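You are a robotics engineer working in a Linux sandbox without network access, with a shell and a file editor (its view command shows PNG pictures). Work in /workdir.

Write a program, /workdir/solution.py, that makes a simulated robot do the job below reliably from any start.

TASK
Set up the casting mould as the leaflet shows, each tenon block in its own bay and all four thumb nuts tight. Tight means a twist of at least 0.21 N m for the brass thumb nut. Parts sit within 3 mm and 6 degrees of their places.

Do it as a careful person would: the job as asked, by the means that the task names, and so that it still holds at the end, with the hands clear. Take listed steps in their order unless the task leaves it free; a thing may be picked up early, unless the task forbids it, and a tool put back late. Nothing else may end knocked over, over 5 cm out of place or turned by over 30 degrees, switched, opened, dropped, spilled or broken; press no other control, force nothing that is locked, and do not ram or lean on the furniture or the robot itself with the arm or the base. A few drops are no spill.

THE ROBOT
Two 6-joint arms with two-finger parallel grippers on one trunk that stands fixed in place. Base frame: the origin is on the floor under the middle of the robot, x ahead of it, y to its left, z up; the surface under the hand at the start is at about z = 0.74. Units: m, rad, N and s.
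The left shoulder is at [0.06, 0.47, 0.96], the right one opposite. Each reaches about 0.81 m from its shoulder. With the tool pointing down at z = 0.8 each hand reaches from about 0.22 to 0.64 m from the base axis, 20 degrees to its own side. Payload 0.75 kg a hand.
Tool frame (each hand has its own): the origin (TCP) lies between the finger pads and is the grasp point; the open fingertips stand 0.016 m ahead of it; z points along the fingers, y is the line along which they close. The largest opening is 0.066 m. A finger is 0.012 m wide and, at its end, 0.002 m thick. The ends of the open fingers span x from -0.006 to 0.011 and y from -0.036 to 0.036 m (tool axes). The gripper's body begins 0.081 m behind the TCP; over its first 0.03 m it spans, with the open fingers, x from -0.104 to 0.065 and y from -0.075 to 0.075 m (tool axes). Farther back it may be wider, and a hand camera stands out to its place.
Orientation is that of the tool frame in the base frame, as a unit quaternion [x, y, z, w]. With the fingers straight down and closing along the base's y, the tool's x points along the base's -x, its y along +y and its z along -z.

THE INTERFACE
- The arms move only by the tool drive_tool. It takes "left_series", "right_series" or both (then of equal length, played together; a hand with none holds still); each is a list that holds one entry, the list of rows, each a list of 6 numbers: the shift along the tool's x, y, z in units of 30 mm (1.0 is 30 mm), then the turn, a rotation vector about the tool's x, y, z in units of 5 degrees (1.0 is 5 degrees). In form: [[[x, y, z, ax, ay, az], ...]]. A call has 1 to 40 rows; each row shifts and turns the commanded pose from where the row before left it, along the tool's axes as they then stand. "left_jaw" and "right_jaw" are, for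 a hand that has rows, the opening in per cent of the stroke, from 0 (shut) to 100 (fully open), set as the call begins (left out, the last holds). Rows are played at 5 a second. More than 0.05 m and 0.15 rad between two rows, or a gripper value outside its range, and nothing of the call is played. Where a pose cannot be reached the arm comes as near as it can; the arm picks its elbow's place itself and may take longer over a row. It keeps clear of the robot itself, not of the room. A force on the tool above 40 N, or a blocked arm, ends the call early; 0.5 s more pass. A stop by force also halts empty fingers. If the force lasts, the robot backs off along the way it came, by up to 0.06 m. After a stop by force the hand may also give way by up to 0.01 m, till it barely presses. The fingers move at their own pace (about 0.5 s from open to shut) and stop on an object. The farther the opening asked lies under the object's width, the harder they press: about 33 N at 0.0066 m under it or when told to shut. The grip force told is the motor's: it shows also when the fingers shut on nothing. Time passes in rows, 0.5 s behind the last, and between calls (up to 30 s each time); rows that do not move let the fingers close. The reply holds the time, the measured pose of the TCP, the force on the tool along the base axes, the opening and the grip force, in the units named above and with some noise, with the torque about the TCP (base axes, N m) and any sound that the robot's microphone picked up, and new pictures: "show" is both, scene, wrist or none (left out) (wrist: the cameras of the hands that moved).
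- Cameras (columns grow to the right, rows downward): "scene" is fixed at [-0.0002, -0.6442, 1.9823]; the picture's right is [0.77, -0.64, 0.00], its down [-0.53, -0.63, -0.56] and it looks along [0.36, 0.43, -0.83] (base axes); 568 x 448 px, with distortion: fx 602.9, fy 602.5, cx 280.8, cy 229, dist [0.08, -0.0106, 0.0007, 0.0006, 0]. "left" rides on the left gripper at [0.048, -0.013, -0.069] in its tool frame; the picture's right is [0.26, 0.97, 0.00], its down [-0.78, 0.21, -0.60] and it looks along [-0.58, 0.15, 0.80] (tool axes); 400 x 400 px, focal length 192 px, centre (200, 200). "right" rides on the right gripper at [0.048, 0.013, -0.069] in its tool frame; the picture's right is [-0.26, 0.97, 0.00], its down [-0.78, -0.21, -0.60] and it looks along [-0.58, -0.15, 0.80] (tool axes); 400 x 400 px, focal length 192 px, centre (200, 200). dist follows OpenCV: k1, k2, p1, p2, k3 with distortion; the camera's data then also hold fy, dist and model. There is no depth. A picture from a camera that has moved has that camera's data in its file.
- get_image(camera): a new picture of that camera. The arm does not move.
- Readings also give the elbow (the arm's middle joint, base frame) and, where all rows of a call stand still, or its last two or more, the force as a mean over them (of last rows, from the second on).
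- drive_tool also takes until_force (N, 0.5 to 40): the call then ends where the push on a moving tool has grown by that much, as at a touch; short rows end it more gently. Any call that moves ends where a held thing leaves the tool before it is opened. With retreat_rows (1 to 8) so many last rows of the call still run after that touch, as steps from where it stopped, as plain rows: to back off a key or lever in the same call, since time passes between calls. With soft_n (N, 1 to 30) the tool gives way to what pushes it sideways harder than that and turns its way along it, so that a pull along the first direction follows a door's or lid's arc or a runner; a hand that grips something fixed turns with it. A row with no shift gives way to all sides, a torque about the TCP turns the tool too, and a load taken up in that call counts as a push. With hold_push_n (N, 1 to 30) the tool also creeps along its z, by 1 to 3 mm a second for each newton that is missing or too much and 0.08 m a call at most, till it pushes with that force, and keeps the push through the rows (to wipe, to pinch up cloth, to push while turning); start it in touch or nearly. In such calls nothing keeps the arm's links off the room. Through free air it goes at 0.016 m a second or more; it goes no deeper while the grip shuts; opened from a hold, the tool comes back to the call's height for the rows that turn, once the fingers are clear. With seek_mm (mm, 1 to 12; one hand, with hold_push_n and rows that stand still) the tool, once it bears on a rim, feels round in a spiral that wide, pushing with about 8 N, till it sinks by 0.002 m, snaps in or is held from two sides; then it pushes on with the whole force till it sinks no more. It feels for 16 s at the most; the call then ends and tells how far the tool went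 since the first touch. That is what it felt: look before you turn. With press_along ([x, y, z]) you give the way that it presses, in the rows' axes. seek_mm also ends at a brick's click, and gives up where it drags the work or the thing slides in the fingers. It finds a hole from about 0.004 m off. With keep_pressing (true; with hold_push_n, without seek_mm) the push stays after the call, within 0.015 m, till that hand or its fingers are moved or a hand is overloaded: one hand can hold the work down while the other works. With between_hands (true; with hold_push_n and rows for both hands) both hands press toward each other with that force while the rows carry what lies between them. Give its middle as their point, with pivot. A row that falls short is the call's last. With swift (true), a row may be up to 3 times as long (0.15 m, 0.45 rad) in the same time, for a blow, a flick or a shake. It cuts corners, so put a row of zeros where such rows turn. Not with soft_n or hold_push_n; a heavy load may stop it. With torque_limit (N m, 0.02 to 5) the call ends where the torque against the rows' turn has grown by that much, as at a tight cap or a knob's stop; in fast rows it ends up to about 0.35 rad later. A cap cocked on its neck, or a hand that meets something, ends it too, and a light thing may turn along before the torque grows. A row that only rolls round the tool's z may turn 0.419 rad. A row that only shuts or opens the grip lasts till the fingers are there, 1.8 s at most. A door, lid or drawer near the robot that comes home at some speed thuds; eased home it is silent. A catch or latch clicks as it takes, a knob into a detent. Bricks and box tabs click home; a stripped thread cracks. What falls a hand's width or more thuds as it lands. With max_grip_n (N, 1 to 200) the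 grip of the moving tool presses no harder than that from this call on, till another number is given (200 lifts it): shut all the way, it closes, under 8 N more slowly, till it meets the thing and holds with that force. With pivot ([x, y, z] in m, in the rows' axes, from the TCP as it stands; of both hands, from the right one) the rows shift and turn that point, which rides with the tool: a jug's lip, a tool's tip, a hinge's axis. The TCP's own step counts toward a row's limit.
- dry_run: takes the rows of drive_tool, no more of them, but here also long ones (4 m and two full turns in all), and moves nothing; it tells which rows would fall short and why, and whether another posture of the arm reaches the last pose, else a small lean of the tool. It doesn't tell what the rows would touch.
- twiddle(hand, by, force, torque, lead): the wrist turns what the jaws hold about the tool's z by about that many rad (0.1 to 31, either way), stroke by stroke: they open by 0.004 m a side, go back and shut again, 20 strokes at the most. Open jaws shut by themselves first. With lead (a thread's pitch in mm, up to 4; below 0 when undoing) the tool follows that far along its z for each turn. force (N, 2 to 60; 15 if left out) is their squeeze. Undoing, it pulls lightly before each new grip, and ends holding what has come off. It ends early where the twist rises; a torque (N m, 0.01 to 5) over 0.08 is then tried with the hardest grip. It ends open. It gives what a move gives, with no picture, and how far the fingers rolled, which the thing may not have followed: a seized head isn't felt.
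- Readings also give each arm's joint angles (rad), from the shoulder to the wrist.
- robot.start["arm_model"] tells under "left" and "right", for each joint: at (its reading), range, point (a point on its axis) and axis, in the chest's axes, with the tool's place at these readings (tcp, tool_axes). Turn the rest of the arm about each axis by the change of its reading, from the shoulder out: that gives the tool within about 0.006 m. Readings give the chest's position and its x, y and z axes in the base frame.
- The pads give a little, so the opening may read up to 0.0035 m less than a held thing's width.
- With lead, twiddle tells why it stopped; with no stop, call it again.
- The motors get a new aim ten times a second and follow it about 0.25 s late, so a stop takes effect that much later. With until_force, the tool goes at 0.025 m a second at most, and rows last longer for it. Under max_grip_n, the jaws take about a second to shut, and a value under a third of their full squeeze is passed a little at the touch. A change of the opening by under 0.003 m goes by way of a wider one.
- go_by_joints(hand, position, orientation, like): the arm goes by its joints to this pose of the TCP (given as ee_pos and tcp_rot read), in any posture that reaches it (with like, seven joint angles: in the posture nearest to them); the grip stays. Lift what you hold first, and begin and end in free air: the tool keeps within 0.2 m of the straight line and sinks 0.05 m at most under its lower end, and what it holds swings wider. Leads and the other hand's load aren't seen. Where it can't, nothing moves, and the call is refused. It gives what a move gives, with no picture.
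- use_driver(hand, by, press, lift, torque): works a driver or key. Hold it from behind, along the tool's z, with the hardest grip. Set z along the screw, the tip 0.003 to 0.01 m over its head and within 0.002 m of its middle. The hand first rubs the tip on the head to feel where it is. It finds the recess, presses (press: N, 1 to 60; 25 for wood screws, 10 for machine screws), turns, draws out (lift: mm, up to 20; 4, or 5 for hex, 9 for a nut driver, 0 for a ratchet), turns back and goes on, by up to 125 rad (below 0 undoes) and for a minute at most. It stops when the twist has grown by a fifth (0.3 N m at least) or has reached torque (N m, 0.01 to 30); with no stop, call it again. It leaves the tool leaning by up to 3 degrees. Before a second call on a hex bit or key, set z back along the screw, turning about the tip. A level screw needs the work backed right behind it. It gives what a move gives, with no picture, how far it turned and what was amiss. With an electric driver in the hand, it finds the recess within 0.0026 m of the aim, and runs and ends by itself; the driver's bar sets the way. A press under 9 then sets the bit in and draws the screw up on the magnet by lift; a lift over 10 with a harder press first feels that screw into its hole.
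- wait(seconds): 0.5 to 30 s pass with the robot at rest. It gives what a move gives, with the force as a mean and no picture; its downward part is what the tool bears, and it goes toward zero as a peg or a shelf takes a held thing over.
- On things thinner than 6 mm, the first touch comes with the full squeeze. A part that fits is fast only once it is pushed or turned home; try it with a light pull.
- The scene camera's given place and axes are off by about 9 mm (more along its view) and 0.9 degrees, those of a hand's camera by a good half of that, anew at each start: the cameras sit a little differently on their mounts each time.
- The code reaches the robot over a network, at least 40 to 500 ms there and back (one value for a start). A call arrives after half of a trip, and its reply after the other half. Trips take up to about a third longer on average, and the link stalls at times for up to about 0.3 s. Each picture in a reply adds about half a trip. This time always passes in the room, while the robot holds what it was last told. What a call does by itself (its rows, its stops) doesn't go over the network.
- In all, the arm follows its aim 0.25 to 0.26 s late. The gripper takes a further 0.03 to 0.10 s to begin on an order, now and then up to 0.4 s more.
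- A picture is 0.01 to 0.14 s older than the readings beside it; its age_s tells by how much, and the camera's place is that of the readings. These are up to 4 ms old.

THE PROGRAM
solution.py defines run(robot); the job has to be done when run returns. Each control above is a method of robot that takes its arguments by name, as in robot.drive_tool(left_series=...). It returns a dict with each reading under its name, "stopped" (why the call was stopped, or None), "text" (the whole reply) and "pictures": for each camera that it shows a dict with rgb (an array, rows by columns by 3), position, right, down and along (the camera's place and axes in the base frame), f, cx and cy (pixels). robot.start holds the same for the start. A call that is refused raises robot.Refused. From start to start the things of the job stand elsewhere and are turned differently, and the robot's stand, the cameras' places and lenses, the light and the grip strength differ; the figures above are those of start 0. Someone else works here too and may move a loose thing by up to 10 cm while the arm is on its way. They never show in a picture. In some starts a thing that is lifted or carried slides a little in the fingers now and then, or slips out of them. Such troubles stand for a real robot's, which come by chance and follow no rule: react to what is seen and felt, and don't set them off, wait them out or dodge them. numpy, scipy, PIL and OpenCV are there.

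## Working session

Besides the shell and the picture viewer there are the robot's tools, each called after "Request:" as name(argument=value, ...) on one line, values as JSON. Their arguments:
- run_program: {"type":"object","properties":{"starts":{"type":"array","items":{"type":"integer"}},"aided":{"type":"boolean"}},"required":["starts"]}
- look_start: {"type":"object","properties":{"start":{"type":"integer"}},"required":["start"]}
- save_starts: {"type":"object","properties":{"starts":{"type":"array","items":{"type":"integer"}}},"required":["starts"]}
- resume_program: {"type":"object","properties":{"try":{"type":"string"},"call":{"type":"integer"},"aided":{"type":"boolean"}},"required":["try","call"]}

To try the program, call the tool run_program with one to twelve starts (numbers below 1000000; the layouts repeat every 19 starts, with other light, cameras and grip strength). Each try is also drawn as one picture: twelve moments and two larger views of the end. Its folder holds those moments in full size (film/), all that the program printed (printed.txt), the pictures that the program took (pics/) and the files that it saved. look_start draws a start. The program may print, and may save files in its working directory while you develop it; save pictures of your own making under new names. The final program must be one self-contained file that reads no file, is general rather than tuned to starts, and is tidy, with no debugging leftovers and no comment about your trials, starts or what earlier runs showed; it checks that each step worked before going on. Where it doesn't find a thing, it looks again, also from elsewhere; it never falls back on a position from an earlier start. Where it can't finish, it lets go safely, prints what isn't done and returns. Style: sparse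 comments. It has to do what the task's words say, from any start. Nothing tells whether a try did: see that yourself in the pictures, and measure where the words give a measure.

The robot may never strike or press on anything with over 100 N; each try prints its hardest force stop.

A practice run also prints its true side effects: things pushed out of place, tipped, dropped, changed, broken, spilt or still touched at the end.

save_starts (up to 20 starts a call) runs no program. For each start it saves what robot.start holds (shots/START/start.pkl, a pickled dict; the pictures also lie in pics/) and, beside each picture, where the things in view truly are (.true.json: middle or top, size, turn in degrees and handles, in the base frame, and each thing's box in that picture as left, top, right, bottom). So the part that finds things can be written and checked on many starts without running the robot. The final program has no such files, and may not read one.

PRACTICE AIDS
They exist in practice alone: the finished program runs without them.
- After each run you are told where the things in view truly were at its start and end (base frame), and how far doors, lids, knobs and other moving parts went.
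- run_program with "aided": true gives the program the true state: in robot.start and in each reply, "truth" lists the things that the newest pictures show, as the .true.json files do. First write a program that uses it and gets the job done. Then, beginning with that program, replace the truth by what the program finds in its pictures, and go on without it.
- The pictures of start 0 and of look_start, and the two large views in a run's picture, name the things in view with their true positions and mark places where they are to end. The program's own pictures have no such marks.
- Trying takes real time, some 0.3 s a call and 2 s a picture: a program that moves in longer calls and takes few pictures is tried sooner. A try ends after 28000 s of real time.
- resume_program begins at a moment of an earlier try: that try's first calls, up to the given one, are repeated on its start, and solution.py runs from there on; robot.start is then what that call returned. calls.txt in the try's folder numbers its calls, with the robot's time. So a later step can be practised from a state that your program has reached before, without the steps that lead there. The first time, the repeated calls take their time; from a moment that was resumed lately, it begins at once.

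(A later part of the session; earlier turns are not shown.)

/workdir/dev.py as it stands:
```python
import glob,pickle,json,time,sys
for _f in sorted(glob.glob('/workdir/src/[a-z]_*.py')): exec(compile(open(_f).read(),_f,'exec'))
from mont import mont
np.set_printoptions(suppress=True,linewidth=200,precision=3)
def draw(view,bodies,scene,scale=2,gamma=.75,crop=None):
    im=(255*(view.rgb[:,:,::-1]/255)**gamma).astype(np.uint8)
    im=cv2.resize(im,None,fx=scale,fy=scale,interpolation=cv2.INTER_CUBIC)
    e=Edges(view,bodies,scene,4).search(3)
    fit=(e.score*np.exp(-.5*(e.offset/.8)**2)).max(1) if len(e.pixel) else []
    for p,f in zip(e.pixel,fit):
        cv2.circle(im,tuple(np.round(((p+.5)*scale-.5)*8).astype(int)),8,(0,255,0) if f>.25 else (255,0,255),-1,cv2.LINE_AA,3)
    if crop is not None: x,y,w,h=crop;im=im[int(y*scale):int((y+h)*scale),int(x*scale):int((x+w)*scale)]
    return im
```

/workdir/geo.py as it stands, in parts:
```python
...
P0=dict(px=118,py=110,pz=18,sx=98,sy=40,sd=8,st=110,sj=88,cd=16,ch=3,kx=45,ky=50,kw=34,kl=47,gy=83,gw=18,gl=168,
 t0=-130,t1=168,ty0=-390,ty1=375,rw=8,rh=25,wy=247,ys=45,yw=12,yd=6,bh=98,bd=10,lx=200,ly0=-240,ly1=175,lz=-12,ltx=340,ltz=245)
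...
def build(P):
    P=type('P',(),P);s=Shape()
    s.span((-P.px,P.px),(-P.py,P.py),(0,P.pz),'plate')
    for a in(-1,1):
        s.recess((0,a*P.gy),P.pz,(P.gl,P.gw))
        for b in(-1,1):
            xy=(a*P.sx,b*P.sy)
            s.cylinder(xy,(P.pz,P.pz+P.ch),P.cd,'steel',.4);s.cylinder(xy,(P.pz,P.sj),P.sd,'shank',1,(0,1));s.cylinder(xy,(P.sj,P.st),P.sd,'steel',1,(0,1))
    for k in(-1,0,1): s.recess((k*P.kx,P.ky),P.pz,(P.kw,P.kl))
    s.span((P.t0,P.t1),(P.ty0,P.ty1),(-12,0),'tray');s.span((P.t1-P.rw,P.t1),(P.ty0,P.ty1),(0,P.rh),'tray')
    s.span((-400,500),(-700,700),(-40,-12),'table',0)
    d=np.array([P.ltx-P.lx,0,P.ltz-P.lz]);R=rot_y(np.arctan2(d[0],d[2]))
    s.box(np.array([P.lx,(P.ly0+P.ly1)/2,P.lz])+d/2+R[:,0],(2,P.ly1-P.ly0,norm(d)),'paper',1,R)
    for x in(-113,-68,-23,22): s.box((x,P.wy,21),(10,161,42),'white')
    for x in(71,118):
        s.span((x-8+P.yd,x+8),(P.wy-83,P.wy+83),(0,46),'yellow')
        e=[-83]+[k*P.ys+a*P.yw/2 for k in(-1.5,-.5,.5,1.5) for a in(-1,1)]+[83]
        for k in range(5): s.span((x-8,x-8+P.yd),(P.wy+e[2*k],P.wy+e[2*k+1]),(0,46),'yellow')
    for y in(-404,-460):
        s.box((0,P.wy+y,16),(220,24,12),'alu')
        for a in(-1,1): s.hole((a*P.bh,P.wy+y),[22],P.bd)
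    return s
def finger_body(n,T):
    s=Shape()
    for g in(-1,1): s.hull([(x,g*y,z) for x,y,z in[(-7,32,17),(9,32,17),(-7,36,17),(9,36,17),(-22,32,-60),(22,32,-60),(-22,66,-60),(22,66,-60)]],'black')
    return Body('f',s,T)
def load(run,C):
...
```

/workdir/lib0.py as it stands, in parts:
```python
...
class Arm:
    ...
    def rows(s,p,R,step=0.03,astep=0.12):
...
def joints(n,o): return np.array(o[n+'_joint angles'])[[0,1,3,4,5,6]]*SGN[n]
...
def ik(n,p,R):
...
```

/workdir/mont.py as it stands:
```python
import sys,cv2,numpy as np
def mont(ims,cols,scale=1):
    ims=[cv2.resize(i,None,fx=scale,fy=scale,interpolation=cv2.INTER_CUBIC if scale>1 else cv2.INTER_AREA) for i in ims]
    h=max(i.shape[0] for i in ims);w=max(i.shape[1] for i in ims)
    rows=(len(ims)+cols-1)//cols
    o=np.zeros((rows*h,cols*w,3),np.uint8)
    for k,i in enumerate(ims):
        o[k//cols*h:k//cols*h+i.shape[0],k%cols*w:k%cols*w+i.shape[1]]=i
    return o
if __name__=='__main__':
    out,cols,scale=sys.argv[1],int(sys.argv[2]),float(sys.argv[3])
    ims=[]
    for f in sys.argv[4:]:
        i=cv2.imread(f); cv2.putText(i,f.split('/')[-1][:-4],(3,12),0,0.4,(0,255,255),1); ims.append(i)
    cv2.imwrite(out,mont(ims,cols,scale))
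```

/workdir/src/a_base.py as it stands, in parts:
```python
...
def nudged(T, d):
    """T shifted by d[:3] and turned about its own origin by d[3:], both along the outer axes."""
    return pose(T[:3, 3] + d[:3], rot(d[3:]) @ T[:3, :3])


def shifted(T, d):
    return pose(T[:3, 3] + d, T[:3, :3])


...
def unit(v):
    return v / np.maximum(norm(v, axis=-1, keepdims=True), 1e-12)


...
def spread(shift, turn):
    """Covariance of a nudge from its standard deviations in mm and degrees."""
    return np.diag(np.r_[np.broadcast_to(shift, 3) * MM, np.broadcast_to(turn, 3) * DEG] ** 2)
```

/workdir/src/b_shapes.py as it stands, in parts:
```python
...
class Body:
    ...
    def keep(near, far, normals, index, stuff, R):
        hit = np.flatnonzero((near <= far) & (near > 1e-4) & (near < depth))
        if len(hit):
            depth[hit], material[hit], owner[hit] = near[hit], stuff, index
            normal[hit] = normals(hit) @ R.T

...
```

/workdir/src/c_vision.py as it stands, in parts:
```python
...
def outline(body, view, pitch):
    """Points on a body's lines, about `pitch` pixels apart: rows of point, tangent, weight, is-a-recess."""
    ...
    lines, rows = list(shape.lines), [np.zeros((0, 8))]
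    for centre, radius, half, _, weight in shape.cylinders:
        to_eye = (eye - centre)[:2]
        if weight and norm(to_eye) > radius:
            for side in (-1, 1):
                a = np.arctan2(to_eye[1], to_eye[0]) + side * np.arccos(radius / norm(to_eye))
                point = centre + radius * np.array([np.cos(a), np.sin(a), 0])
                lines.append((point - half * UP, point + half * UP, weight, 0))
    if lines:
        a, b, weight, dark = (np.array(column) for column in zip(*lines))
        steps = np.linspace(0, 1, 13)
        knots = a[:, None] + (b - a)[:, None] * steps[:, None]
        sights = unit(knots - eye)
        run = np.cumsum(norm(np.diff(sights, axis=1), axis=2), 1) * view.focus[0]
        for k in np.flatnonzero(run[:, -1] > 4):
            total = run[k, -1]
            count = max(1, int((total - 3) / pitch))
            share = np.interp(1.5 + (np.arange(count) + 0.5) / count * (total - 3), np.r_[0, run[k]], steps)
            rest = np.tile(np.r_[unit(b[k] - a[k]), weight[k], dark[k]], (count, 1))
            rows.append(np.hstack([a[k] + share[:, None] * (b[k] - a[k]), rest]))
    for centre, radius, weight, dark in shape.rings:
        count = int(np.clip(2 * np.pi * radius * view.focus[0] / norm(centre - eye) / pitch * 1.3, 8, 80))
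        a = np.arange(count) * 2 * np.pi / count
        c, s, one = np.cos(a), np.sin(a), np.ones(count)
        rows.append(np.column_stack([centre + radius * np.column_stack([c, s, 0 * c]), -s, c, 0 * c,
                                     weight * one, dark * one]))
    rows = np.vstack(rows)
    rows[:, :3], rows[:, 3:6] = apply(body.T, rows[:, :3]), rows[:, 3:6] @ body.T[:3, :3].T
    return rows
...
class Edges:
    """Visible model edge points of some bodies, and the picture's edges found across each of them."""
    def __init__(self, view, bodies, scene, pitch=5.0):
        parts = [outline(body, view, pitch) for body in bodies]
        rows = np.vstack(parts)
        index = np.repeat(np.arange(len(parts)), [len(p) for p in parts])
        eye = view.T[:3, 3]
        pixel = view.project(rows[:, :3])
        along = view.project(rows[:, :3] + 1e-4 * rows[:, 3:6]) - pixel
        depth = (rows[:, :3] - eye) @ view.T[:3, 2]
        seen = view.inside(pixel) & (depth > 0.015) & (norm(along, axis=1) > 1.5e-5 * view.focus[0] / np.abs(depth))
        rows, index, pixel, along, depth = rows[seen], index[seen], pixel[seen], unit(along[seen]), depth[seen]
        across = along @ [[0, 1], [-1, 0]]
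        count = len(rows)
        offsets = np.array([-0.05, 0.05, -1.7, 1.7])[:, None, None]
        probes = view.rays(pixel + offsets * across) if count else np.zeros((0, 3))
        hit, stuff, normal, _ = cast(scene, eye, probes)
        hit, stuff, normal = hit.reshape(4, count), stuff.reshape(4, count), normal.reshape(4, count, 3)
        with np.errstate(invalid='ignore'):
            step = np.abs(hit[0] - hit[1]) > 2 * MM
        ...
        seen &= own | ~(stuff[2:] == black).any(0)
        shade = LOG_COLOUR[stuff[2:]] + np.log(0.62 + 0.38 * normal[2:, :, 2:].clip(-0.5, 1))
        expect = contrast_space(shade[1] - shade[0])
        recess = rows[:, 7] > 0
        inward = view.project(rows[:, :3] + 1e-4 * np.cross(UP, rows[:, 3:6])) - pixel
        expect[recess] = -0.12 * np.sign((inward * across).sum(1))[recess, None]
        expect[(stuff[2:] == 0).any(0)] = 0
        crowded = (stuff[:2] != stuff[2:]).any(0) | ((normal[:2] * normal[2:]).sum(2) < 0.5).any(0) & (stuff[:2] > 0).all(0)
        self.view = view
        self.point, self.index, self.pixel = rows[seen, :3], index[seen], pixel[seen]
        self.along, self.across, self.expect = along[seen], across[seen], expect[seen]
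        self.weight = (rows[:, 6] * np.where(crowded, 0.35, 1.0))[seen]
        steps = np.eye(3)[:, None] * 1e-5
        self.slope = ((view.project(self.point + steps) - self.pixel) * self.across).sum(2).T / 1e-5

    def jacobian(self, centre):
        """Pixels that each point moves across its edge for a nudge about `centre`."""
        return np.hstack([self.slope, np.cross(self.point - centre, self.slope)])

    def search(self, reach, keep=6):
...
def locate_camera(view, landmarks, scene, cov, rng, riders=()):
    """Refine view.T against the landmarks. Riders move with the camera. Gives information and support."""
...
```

View /workdir/tmp/a.png

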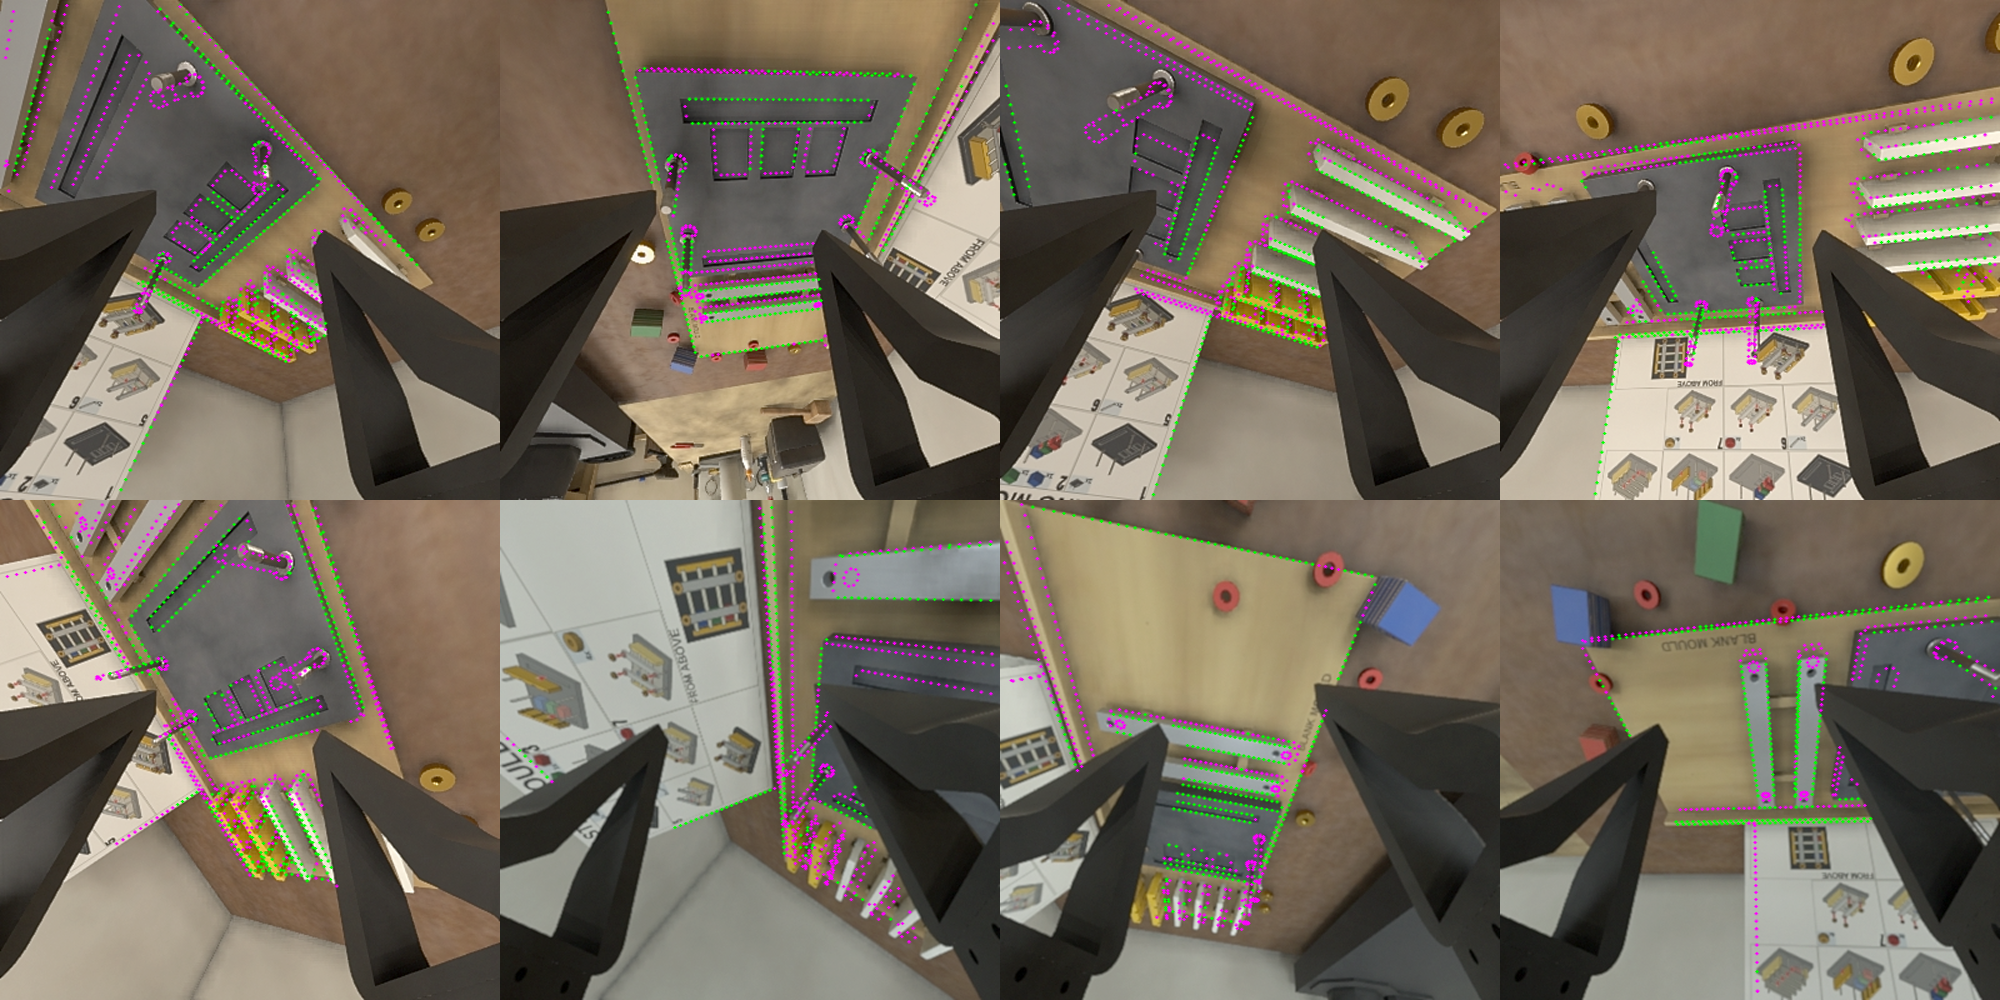

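```bash
cd /workdir; python3 - <<'E'
s=open('/workdir/src/c_vision.py').read()
s=s.replace("        rows, index, pixel, along, depth = rows[seen]","        source = np.flatnonzero(seen)\n        rows, index, pixel, along, depth = rows[seen]")
s=s.replace("        self.view = view\n","        self.view, self.source = view, source[seen]\n")
open('/workdir/src/c_vision.py','w').write(s)
E
cat > ba.py <<'E'
from geo import *
def ba(V,P,build,sigmas,Ps,keys,extra=lambda v:[finger_body(v.n,v.T@v.tool)],pc=spread(8,3),verbose=True):
    Pm=dict(P)
    for sigma in sigmas:
        B=Body('s',build(P),np.eye(4));Bs=[Body('s',build({**P,k:P[k]+1e-3}),np.eye(4)) for k in keys]
        n=len(keys);H=np.diag([1/Ps.get(k,8)**2 for k in keys]);g=H@np.array([Pm[k]-P[k] for k in keys]);keep=[];fits=[]
        for v in V:
            e=Edges(v,[B],[B]+extra(v),5);e.search(max(3,int(3*sigma)))
            r0=outline(B,v,5);G=np.zeros((len(e.point),n))
            for j,b in enumerate(Bs):
                r=outline(b,v,5)
                if len(r)==len(r0): G[:,j]=np.clip((((r-r0)[e.source,:3])*e.slope).sum(1)/1e-3,-30,30)
            J=-e.jacobian(v.T[:3,3]);sh=e.score*np.exp(-.5*(e.offset/sigma)**2);v.fit=np.average((e.score*np.exp(-.5*(e.offset/.8)**2)).max(1),weights=e.weight);fits.append(v.fit)
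            sh/=sh.sum(1,keepdims=True)+.12;w=e.weight*.25/sigma**2;W=w*sh.sum(1);r=w*(sh*e.offset).sum(1)
            pi=np.linalg.inv(pc);A=(J.T*W)@J+pi;a=J.T@r+pi@gap(v.T,shifted(v.read,-v.C));Bm=(J.T*W)@G;Ai=np.linalg.inv(A);v.info=A-pi
            H+=(G.T*W)@G-Bm.T@Ai@Bm;g+=G.T@r-Bm.T@Ai@a;keep.append((Ai,a,Bm))
        d=np.linalg.solve(H,g)*1.5
        for v,(Ai,a,Bm) in zip(V,keep): v.T=nudged(v.T,Ai@(1.5*a-Bm@d))
        for k,x in zip(keys,d): P[k]+=x
    sd=np.sqrt(np.diag(np.linalg.inv(H)))
    if verbose: print(np.round(np.mean(fits),3),' '.join('%s=%.1f'%(k,P[k])+('?' if s>.4 else '') for k,s in zip(keys,sd)))
    return P
if __name__=='__main__':
    V=load('005_start3',(.51,.03,.752))+load('005_start7',(.56,.03,.752));rng=np.random.default_rng(0)
    P=dict(P0,sx=100,st=100,sj=80,bh=100,px=115,pz=16,wy=247);keys=list(P)
    for rnd in range(4):
        B=Body('s',build(P),np.eye(4))
        for v in V:
            v.T=shifted(v.read,-v.C);f=finger_body(v.n,v.T@v.tool);_,v.fit=locate_camera(v,[B],[B,f],spread(6,2.5),rng,[f])
        good=sorted(V,key=lambda v:-v.fit)[:40+8*rnd]
        P=ba(good,P,build,[3,3,3,2,2,2,1.5,1.5,1,1,.7] if rnd<2 else [1.5,1.5,1,1,.7,.7,.6,.6],{},keys)
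    print(np.round([v.fit for v in V],2))
    pickle.dump((P,[v.T for v in V]),open('tmp/ba.pkl','wb'))
    B=Body('s',build(P),np.eye(4))
    cv2.imwrite('tmp/a.png',mont([draw(V[k],[B],[B,finger_body(0,V[k].T@V[k].tool)],1.25) for k in(0,5,7,14,17,24,27,30)],4))
E
time python3 ba.py
```

```text
0.431 px=113.8 py=109.0 pz=20.7 sx=97.9 sy=42.5 sd=7.1 st=98.8 sj=75.0 cd=15.4 ch=4.1? kx=46.8 ky=47.6 kw=34.7 kl=47.6 gy=84.0 gw=17.5 gl=170.3? t0=-127.3 t1=167.9 ty0=-383.8 ty1=378.8 rw=9.3 rh=20.2 wy=253.0 ys=46.0 yw=7.6 yd=5.3 bh=108.9 bd=7.1 lx=193.3? ly0=-251.6? ly1=171.2 lz=1.6? ltx=337.0? ltz=231.0?
0.517 px=112.6 py=108.6 pz=21.6 sx=96.7 sy=42.3 sd=7.0 st=99.9 sj=75.7 cd=15.4 ch=4.3 kx=46.2 ky=47.3 kw=34.4 kl=47.5 gy=83.6 gw=17.5 gl=168.6 t0=-125.7 t1=166.7 ty0=-382.2 ty1=380.0? rw=9.1 rh=20.4 wy=253.9 ys=47.2 yw=4.1? yd=5.1? bh=111.3 bd=7.8 lx=200.1? ly0=-252.1? ly1=172.2 lz=-6.4? ltx=336.6? ltz=228.2
0.51 px=112.4 py=108.4 pz=21.7 sx=96.5 sy=42.2 sd=7.0 st=99.7 sj=75.7 cd=15.4 ch=4.3 kx=46.2 ky=47.2 kw=34.3 kl=47.4 gy=83.5 gw=17.5 gl=168.3 t0=-125.5 t1=166.5 ty0=-381.8 ty1=380.0? rw=9.1 rh=20.4 wy=254.1 ys=47.5 yw=4.6? yd=6.2? bh=111.2 bd=7.9 lx=199.8? ly0=-251.6 ly1=171.8 lz=-6.6? ltx=336.8? ltz=228.4
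0.5 px=112.4 py=108.4 pz=21.6 sx=96.5 sy=42.2 sd=7.1 st=99.5 sj=75.8 cd=15.5 ch=4.3 kx=46.2 ky=47.2 kw=34.3 kl=47.4 gy=83.5 gw=17.4 gl=168.3 t0=-125.5 t1=166.3 ty0=-381.7 ty1=379.9? rw=9.0 rh=20.4 wy=254.1 ys=47.5 yw=4.7? yd=5.6? bh=111.1 bd=8.0 lx=200.3 ly0=-252.0 ly1=172.0 lz=-7.2? ltx=338.5? ltz=228.0
[0.46 0.42 0.59 0.46 0.41 0.57 0.61 0.31 0.42 0.41 0.46 0.46 0.49 0.41 0.3  0.56 0.35 0.47 0.49 0.42 0.33 0.57 0.55 0.55 0.43 0.54 0.46 0.45 0.45 0.46 0.46 0.44 0.44 0.46 0.49 0.59 0.44 0.48 0.54
 0.56 0.43 0.55 0.51 0.46 0.37 0.27 0.38 0.4  0.45 0.37 0.38 0.5  0.48 0.57 0.52 0.43 0.57 0.47 0.33 0.5  0.53 0.36 0.45 0.46 0.47 0.44 0.43 0.5  0.56 0.43 0.56 0.43 0.52 0.43 0.44 0.46 0.44 0.37
 0.56 0.55 0.6  0.54 0.52 0.53 0.55 0.47 0.44 0.46]
real	8m34.962s
user	9m8.577s
sys	0m0.747s
```

View /workdir/tmp/a.png

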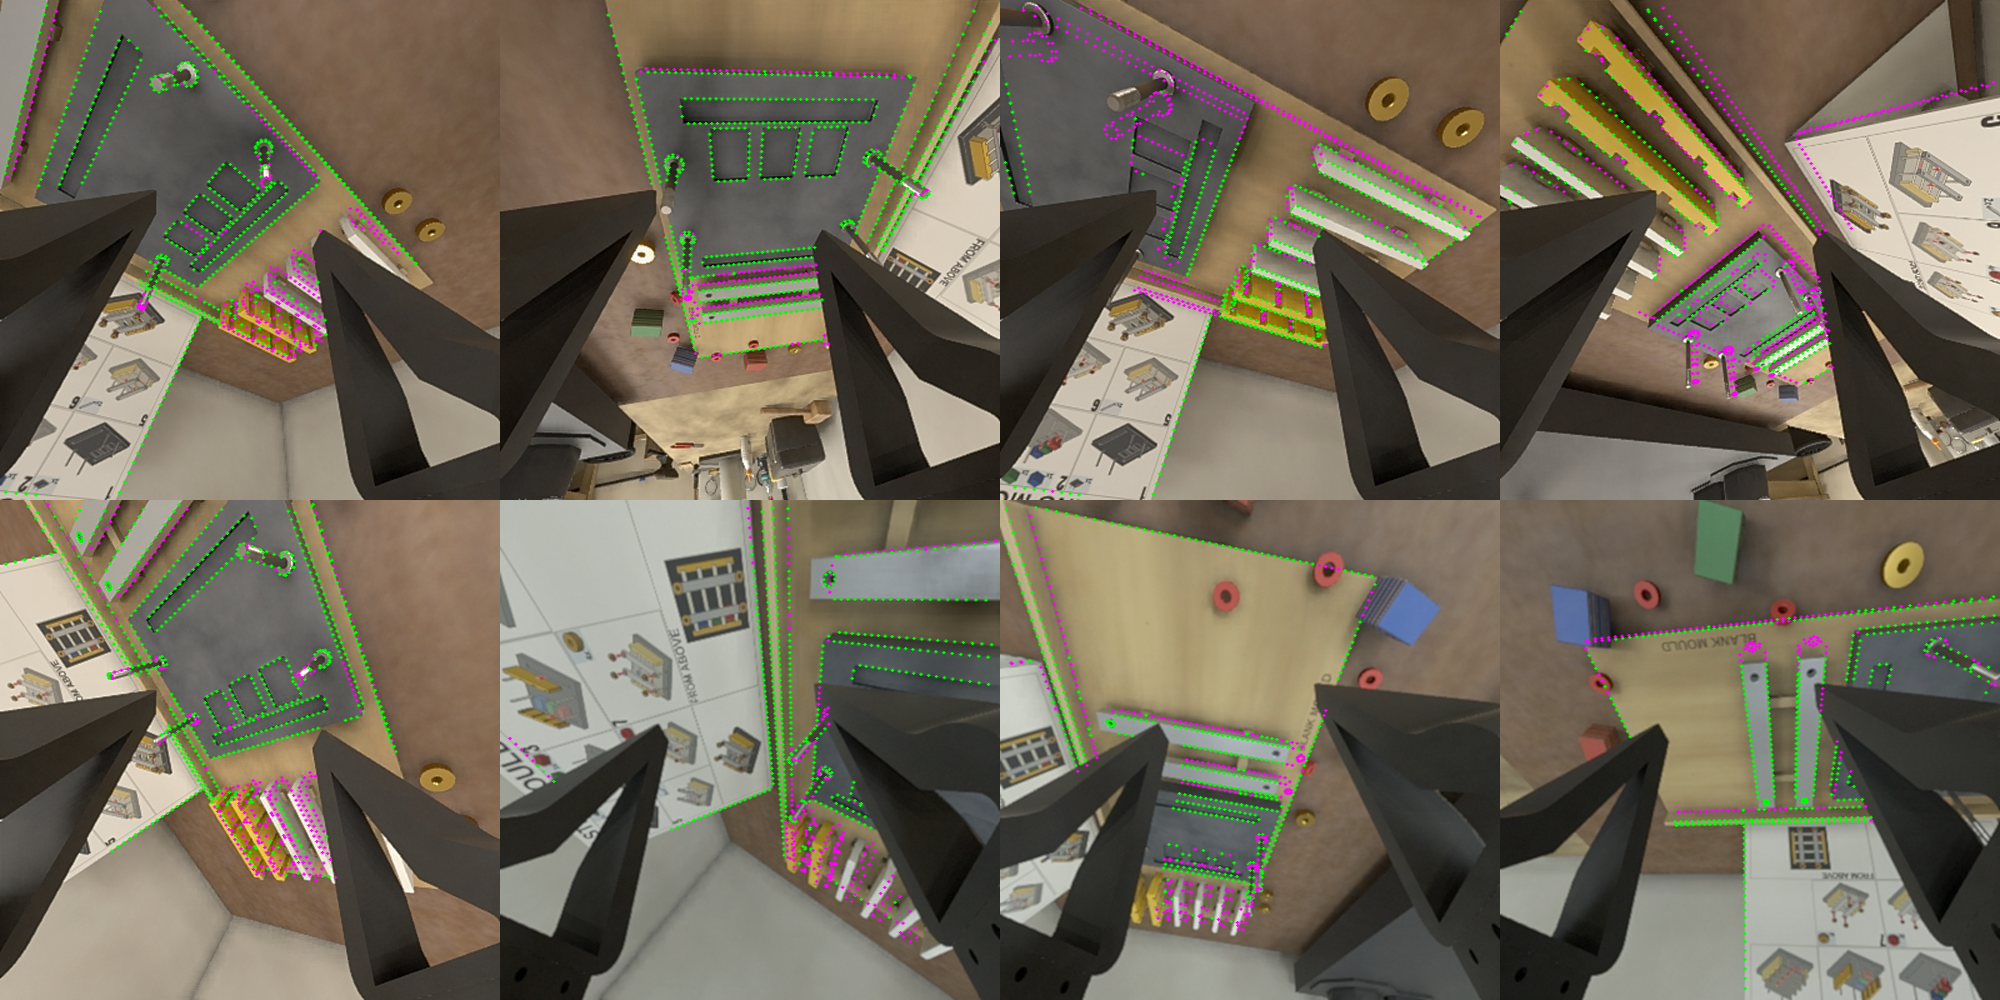

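```bash
cd /workdir; python3 - <<'E'
s=open('/workdir/src/c_vision.py').read()
a=s.index("    if lines:\n");b=s.index("    for centre, radius, weight, dark in shape.rings")
s=s[:a]+'''    if lines:
        a, b, weight, dark = (np.array(column) for column in zip(*lines))
        way = unit(b - a)
        first, last = ((a - eye) * way).sum(1), ((b - eye) * way).sum(1)
        foot = a - first[:, None] * way
        distance = np.maximum(norm(foot - eye, axis=1), 1e-6)
        first, last = np.arctan2(first, distance) + 1.5 / view.focus[0], np.arctan2(last, distance) - 1.5 / view.focus[0]
        count = np.ceil((last - first) * view.focus[0] / pitch - 0.3).clip(0).astype(int)
        k = np.repeat(np.arange(len(a)), count)
        share = (np.arange(len(k)) - (np.cumsum(count) - count)[k] + 0.5) / count[k]
        points = foot[k] + way[k] * (distance[k] * np.tan(first[k] + share * (last - first)[k]))[:, None]
        rows.append(np.column_stack([points, way[k], weight[k], dark[k]]))
'''+s[b:]
open('/workdir/src/c_vision.py','w').write(s)
s=open('/workdir/geo.py').read()
s=s.replace("s.box((x,P.wy,21)","s.box((x+P.ox,P.wy,21)").replace("for x in(71,118):","for x in(71+P.ox,118+P.ox):").replace("s.box((0,P.wy+y,16)","s.box((P.ox,P.wy+y,16)").replace("(a*P.bh,P.wy+y)","(a*P.bh+P.ox,P.wy+y)")
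open('/workdir/geo.py','w').write(s)
s=open('/workdir/ba.py').read()
s=s.replace("if len(r)==len(r0): G[:,j]=np.clip((((r-r0)[e.source,:3])*e.slope).sum(1)/1e-3,-30,30)","if len(r)==len(r0): G[:,j]=np.clip((((r-r0)[e.source,:3])*e.slope).sum(1)/1e-5,-30,30)").replace("P[k]+1e-3","P[k]+1e-5")
a=s.index("if __name__")
s=s[:a]+'''if __name__=='__main__':
    V=load('005_start3',(.496,.023,.752))+load('005_start7',(.546,.023,.752));rng=np.random.default_rng(0)
    P,_=pickle.load(open('tmp/ba.pkl','rb'));P.update(ox=14.5,bh=96.5,bd=9,yw=12,ys=46,yd=6);keys=list(P)
    for rnd in range(2):
        B=Body('s',build(P),np.eye(4))
        for v in V:
            v.T=shifted(v.read,-v.C);f=finger_body(v.n,v.T@v.tool);_,v.fit=locate_camera(v,[B],[B,f],spread(6,2.5),rng,[f])
        good=sorted(V,key=lambda v:-v.fit)[:60+15*rnd]
        P=ba(good,P,build,[1.5,1.5,1.2,1,1,.7,.7,.6,.6],{},keys)
    print(np.round([v.fit for v in V],2))
    pickle.dump((P,[v.T for v in V]),open('tmp/ba2.pkl','wb'))
    B=Body('s',build(P),np.eye(4))
    cv2.imwrite('tmp/a.png',mont([draw(V[k],[B],[B,finger_body(0,V[k].T@V[k].tool)],1.6) for k in(2,7,14,19,24,30)],3))
'''
open('/workdir/ba.py','w').write(s)
E
export OPENBLAS_NUM_THREADS=1; time python3 ba.py
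```

```text
0.571 px=111.8 py=107.7 pz=21.9 sx=95.9 sy=42.0 sd=7.2 st=99.1 sj=75.9 cd=15.4 ch=4.4 kx=45.9 ky=46.9 kw=34.1 kl=47.1 gy=83.0 gw=17.3 gl=167.3 t0=-124.8 t1=165.6 ty0=-380.2 ty1=379.4 rw=8.9 rh=20.4 wy=254.9 ys=46.1 yw=11.0 yd=6.5 bh=95.9 bd=8.4 lx=199.4 ly0=-250.8 ly1=171.1 lz=-6.9 ltx=336.1? ltz=226.5 ox=15.0
0.561 px=111.7 py=107.7 pz=21.8 sx=95.9 sy=42.0 sd=7.2 st=99.1 sj=75.9 cd=15.4 ch=4.4 kx=45.9 ky=46.9 kw=34.1 kl=47.1 gy=83.0 gw=17.3 gl=167.3 t0=-124.9 t1=165.5 ty0=-380.1 ty1=379.5 rw=8.9 rh=20.4 wy=255.0 ys=46.1 yw=11.0 yd=6.4 bh=95.9 bd=8.4 lx=199.3 ly0=-250.8 ly1=171.1 lz=-7.0 ltx=336.3? ltz=226.6 ox=15.0
[0.54 0.54 0.6  0.62 0.54 0.6  0.61 0.55 0.54 0.54 0.56 0.61 0.62 0.54 0.46 0.59 0.54 0.56 0.6  0.57 0.53 0.61 0.59 0.57 0.53 0.59 0.52 0.52 0.55 0.55 0.52 0.58 0.55 0.52 0.57 0.61 0.52 0.53 0.58
 0.61 0.53 0.6  0.53 0.56 0.48 0.52 0.58 0.53 0.55 0.52 0.51 0.54 0.5  0.62 0.55 0.45 0.6  0.51 0.52 0.55 0.58 0.5  0.5  0.51 0.51 0.5  0.56 0.55 0.59 0.52 0.61 0.49 0.56 0.54 0.53 0.5  0.51 0.5
 0.6  0.55 0.65 0.57 0.6  0.59 0.61 0.52 0.5  0.54]
real	1m11.657s
user	1m11.105s
sys	0m0.720s
```

View /workdir/tmp/a.png

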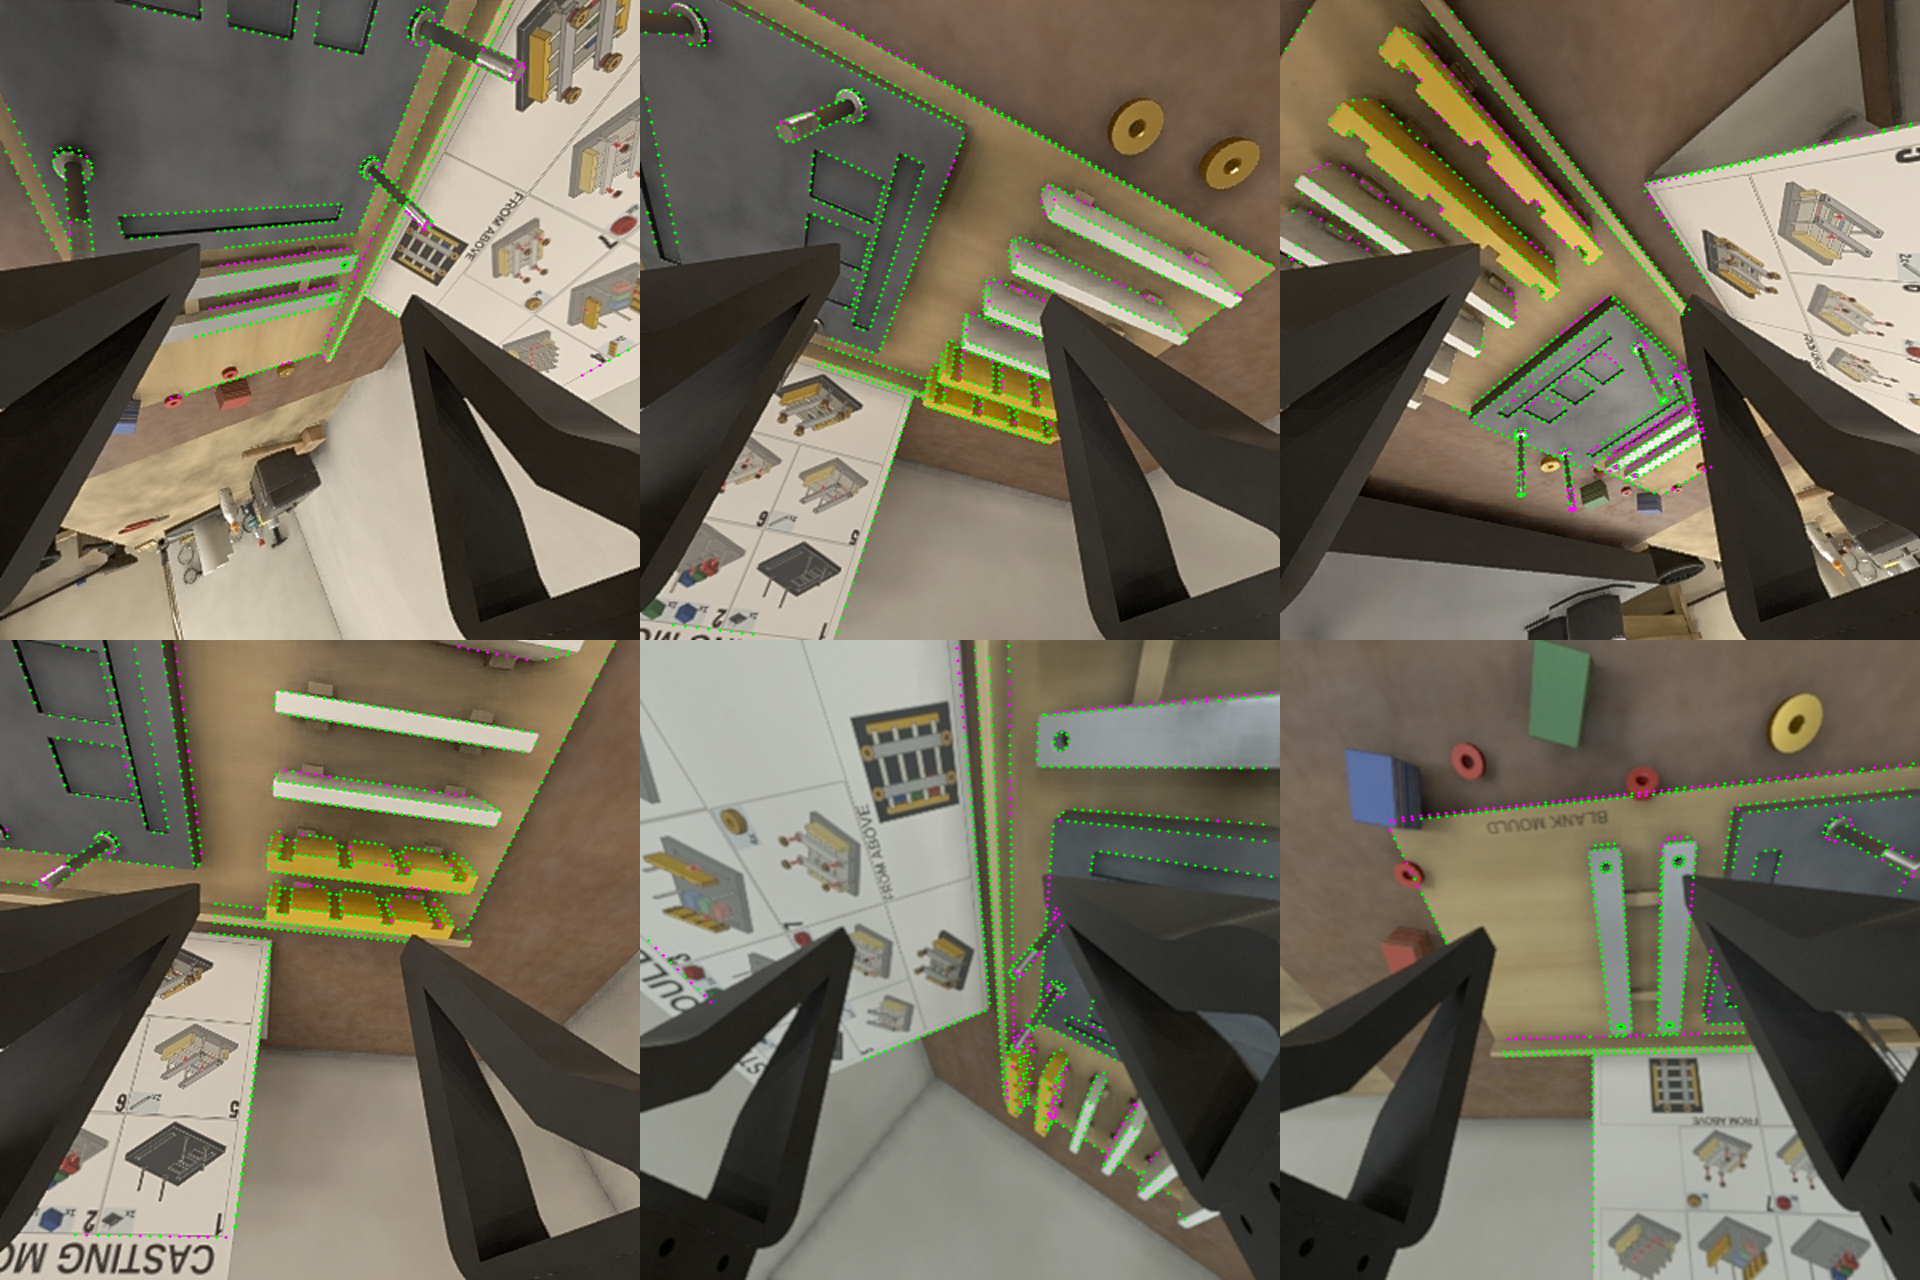

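```bash
cd /workdir
cat > kin.py <<'E'
from geo import *
import lib0
from scipy.optimize import least_squares
V=load('005_start3',(.495,.022,.752))+load('005_start7',(.545,.022,.752))
P,Ts=pickle.load(open('tmp/ba2.pkl','rb'));B=Body('s',build(P),np.eye(4));rng=np.random.default_rng(0)
for v,T in zip(V,Ts):
    v.T=T;f=finger_body(v.n,v.T@v.tool);v.info,v.fit=locate_camera(v,[B],[B,f],spread(4,1),rng,[f])
D=[]
for v in V:
    o=v.o['o'];n=v.n;q=lib0.joints(n,o)
    D.append(dict(n=n,run=v.run,q=q,T=shifted(v.T,v.C),read=v.read,info=v.info,qc=lib0.ik(n,v.o['cp'],v.o['cR']),q1=lib0.joints(n,v.o['o1']),F=o[n+'_wrist_force'],tool=v.read@v.tool,cp=v.o['cp'],cR=v.o['cR']))
pickle.dump(D,open('tmp/kin.pkl','wb'))
for d in D[:22:2]+D[22:44:3]:
    print(d['n'][0],np.round(d['q'],2),'true-read',np.round(gap(d['read'],d['T'])*np.r_[[1e3]*3,[1/DEG]*3],1),'sd',np.round(np.sqrt(np.diag(np.linalg.inv(d['info'])))[[0,1,2,3]]*np.r_[[1e3]*3,1/DEG],2),'q-qc',np.round((d['q']-d['qc'])*1e3).astype(int),'creep',np.round((d['q']-d['q1'])*1e3).astype(int))
E
python3 kin.py
```

```text
l [-0.91  0.7   0.89  0.    1.53 -1.36] true-read [-4.1 -1.8 -7.3  2.2 -1.4  1.2] sd [0.34 0.43 0.35 0.08] q-qc [ -2 -13   8  -2  -2   4] creep [0 0 0 0 0 0]
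l [-0.94  0.58  1.26  0.34  0.8   0.53] true-read [ 4.8  0.3 -2.6  0.9 -0.6  0.4] sd [0.41 0.34 0.37 0.08] q-qc [ 0 -5  2 -3 -1  1] creep [ 0  0 -2  0  0 -2]
l [-0.4   0.39  1.57 -0.02  1.18  0.43] true-read [ 0.9  2.9 -1.1  1.6  0.   0.6] sd [0.27 0.42 0.22 0.08] q-qc [  2  18  -1 -16  -1   7] creep [ 0 -1  0  0  0  0]
l [-0.76  0.7   1.    0.34  1.09  0.51] true-read [ 4.   1.  -0.9  1.  -0.5  0.8] sd [0.48 0.32 0.43 0.08] q-qc [  0 -19  24  -5 -10   5] creep [ 0  0 -2  0  0  0]
l [-0.56  0.4   1.42  0.04  1.14 -1.47] true-read [-3.4 -4.  -5.3  2.1 -0.4  0.9] sd [0.51 0.61 0.32 0.12] q-qc [  3  -8   9 -15  -9  11] creep [0 0 0 0 0 0]
l [-0.52  0.77  0.91 -0.25  1.15 -1.27] true-read [-4.8 -5.1 -6.3  2.  -0.1  0.9] sd [0.49 0.37 0.23 0.1 ] q-qc [  5  -4   8 -11  -3  12] creep [0 2 0 0 0 0]
l [-0.78  0.63  1.09  0.33  0.89 -2.31] true-read [-2.1 -7.9 -6.8  1.6 -0.7  1.1] sd [0.65 0.47 0.33 0.1 ] q-qc [  7 -20  34 -13 -22   2] creep [0 0 0 0 0 0]
l [-0.31  0.94  0.44 -0.1   1.55  2.21] true-read [ 5.1 -4.3 -1.1  1.5  0.8  1.3] sd [0.51 0.37 0.34 0.07] q-qc [  3  15 -29 -13  15  -2] creep [0 0 0 0 0 0]
l [-0.61  0.32  1.55 -0.11  1.02 -0.14] true-read [-1.2  1.2 -4.7  1.6 -0.2  0.7] sd [0.25 0.31 0.27 0.06] q-qc [ 0 11  5 -8 -5 12] creep [ 0 -2  0  0  2  0]
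l [-0.77  0.5   1.21  0.19  1.17  0.01] true-read [ 1.4  1.2 -3.6  1.3 -0.8  0.9] sd [0.35 0.41 0.31 0.07] q-qc [ -1 -10  10 -10  -6   1] creep [ 0  0 -2  0  0  0]
l [-0.5   0.62  1.13  0.06  1.32  1.01] true-read [ 3.7  1.1 -0.6  1.5 -0.1  0.9] sd [0.31 0.23 0.15 0.04] q-qc [  6  20   4 -16  -6   6] creep [-1 -2  1  0  0  0]
r [ 0.91  0.52  1.3  -0.05  1.06  1.55] true-read [ 0.2  6.1 -1.8 -3.4 -2.3  2.2] sd [0.33 0.4  0.34 0.07] q-qc [-1 -3  3  3  5  0] creep [ 0  0  0 -2  0  0]
r [0.69 0.56 1.16 0.28 1.07 0.91] true-read [-1.8  6.7 -2.6 -3.6 -1.6  2.2] sd [0.34 0.38 0.25 0.07] q-qc [ 1 27 -9 -3  6 -7] creep [ 0 -2  0  0 -2  0]
r [ 0.76  0.39  1.52 -0.13  0.82 -0.97] true-read [-3.   1.7  2.8 -4.1 -1.4  2.4] sd [0.55 0.29 0.4  0.08] q-qc [ 4 -8  6  2  8 -8] creep [ 0  0 -1 -2 -2  0]
r [ 0.76  0.67  1.12  0.02  0.62 -2.  ] true-read [-3.9  2.8 -0.9 -4.3 -1.9  1.9] sd [0.46 0.4  0.38 0.1 ] q-qc [  3   1  -8 -18  15  16] creep [ 0  0 -2  0  2  0]
r [0.66 0.55 1.26 0.59 0.87 0.62] true-read [-3.6  5.8 -3.  -3.4 -1.6  2.7] sd [0.38 0.37 0.31 0.08] q-qc [ 4  2 -5 -9  8  6] creep [ 0  0  0  0 -5  0]
r [ 0.87  0.52  1.26 -0.    1.35  0.62] true-read [-0.6  5.3 -0.7 -3.3 -1.9  2.2] sd [0.41 0.48 0.5  0.09] q-qc [ 3 -2 -4 -1  4  9] creep [ 0  1 -2  0  0  0]
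r [ 0.89  0.55  1.25  0.09  1.1  -0.51] true-read [-3.   0.9  1.  -3.6 -1.8  2.3] sd [0.39 0.36 0.44 0.08] q-qc [  3   3 -11  -6  13  13] creep [ 0  0 -2  0  2  0]
r [ 0.81  0.56  1.27 -0.    1.08 -1.04] true-read [-2.4  0.9  3.3 -4.  -1.5  2.3] sd [0.44 0.28 0.36 0.08] q-qc [ 4 -3  0 -6  3 11] creep [ 0  0 -1  0  0  0]
```

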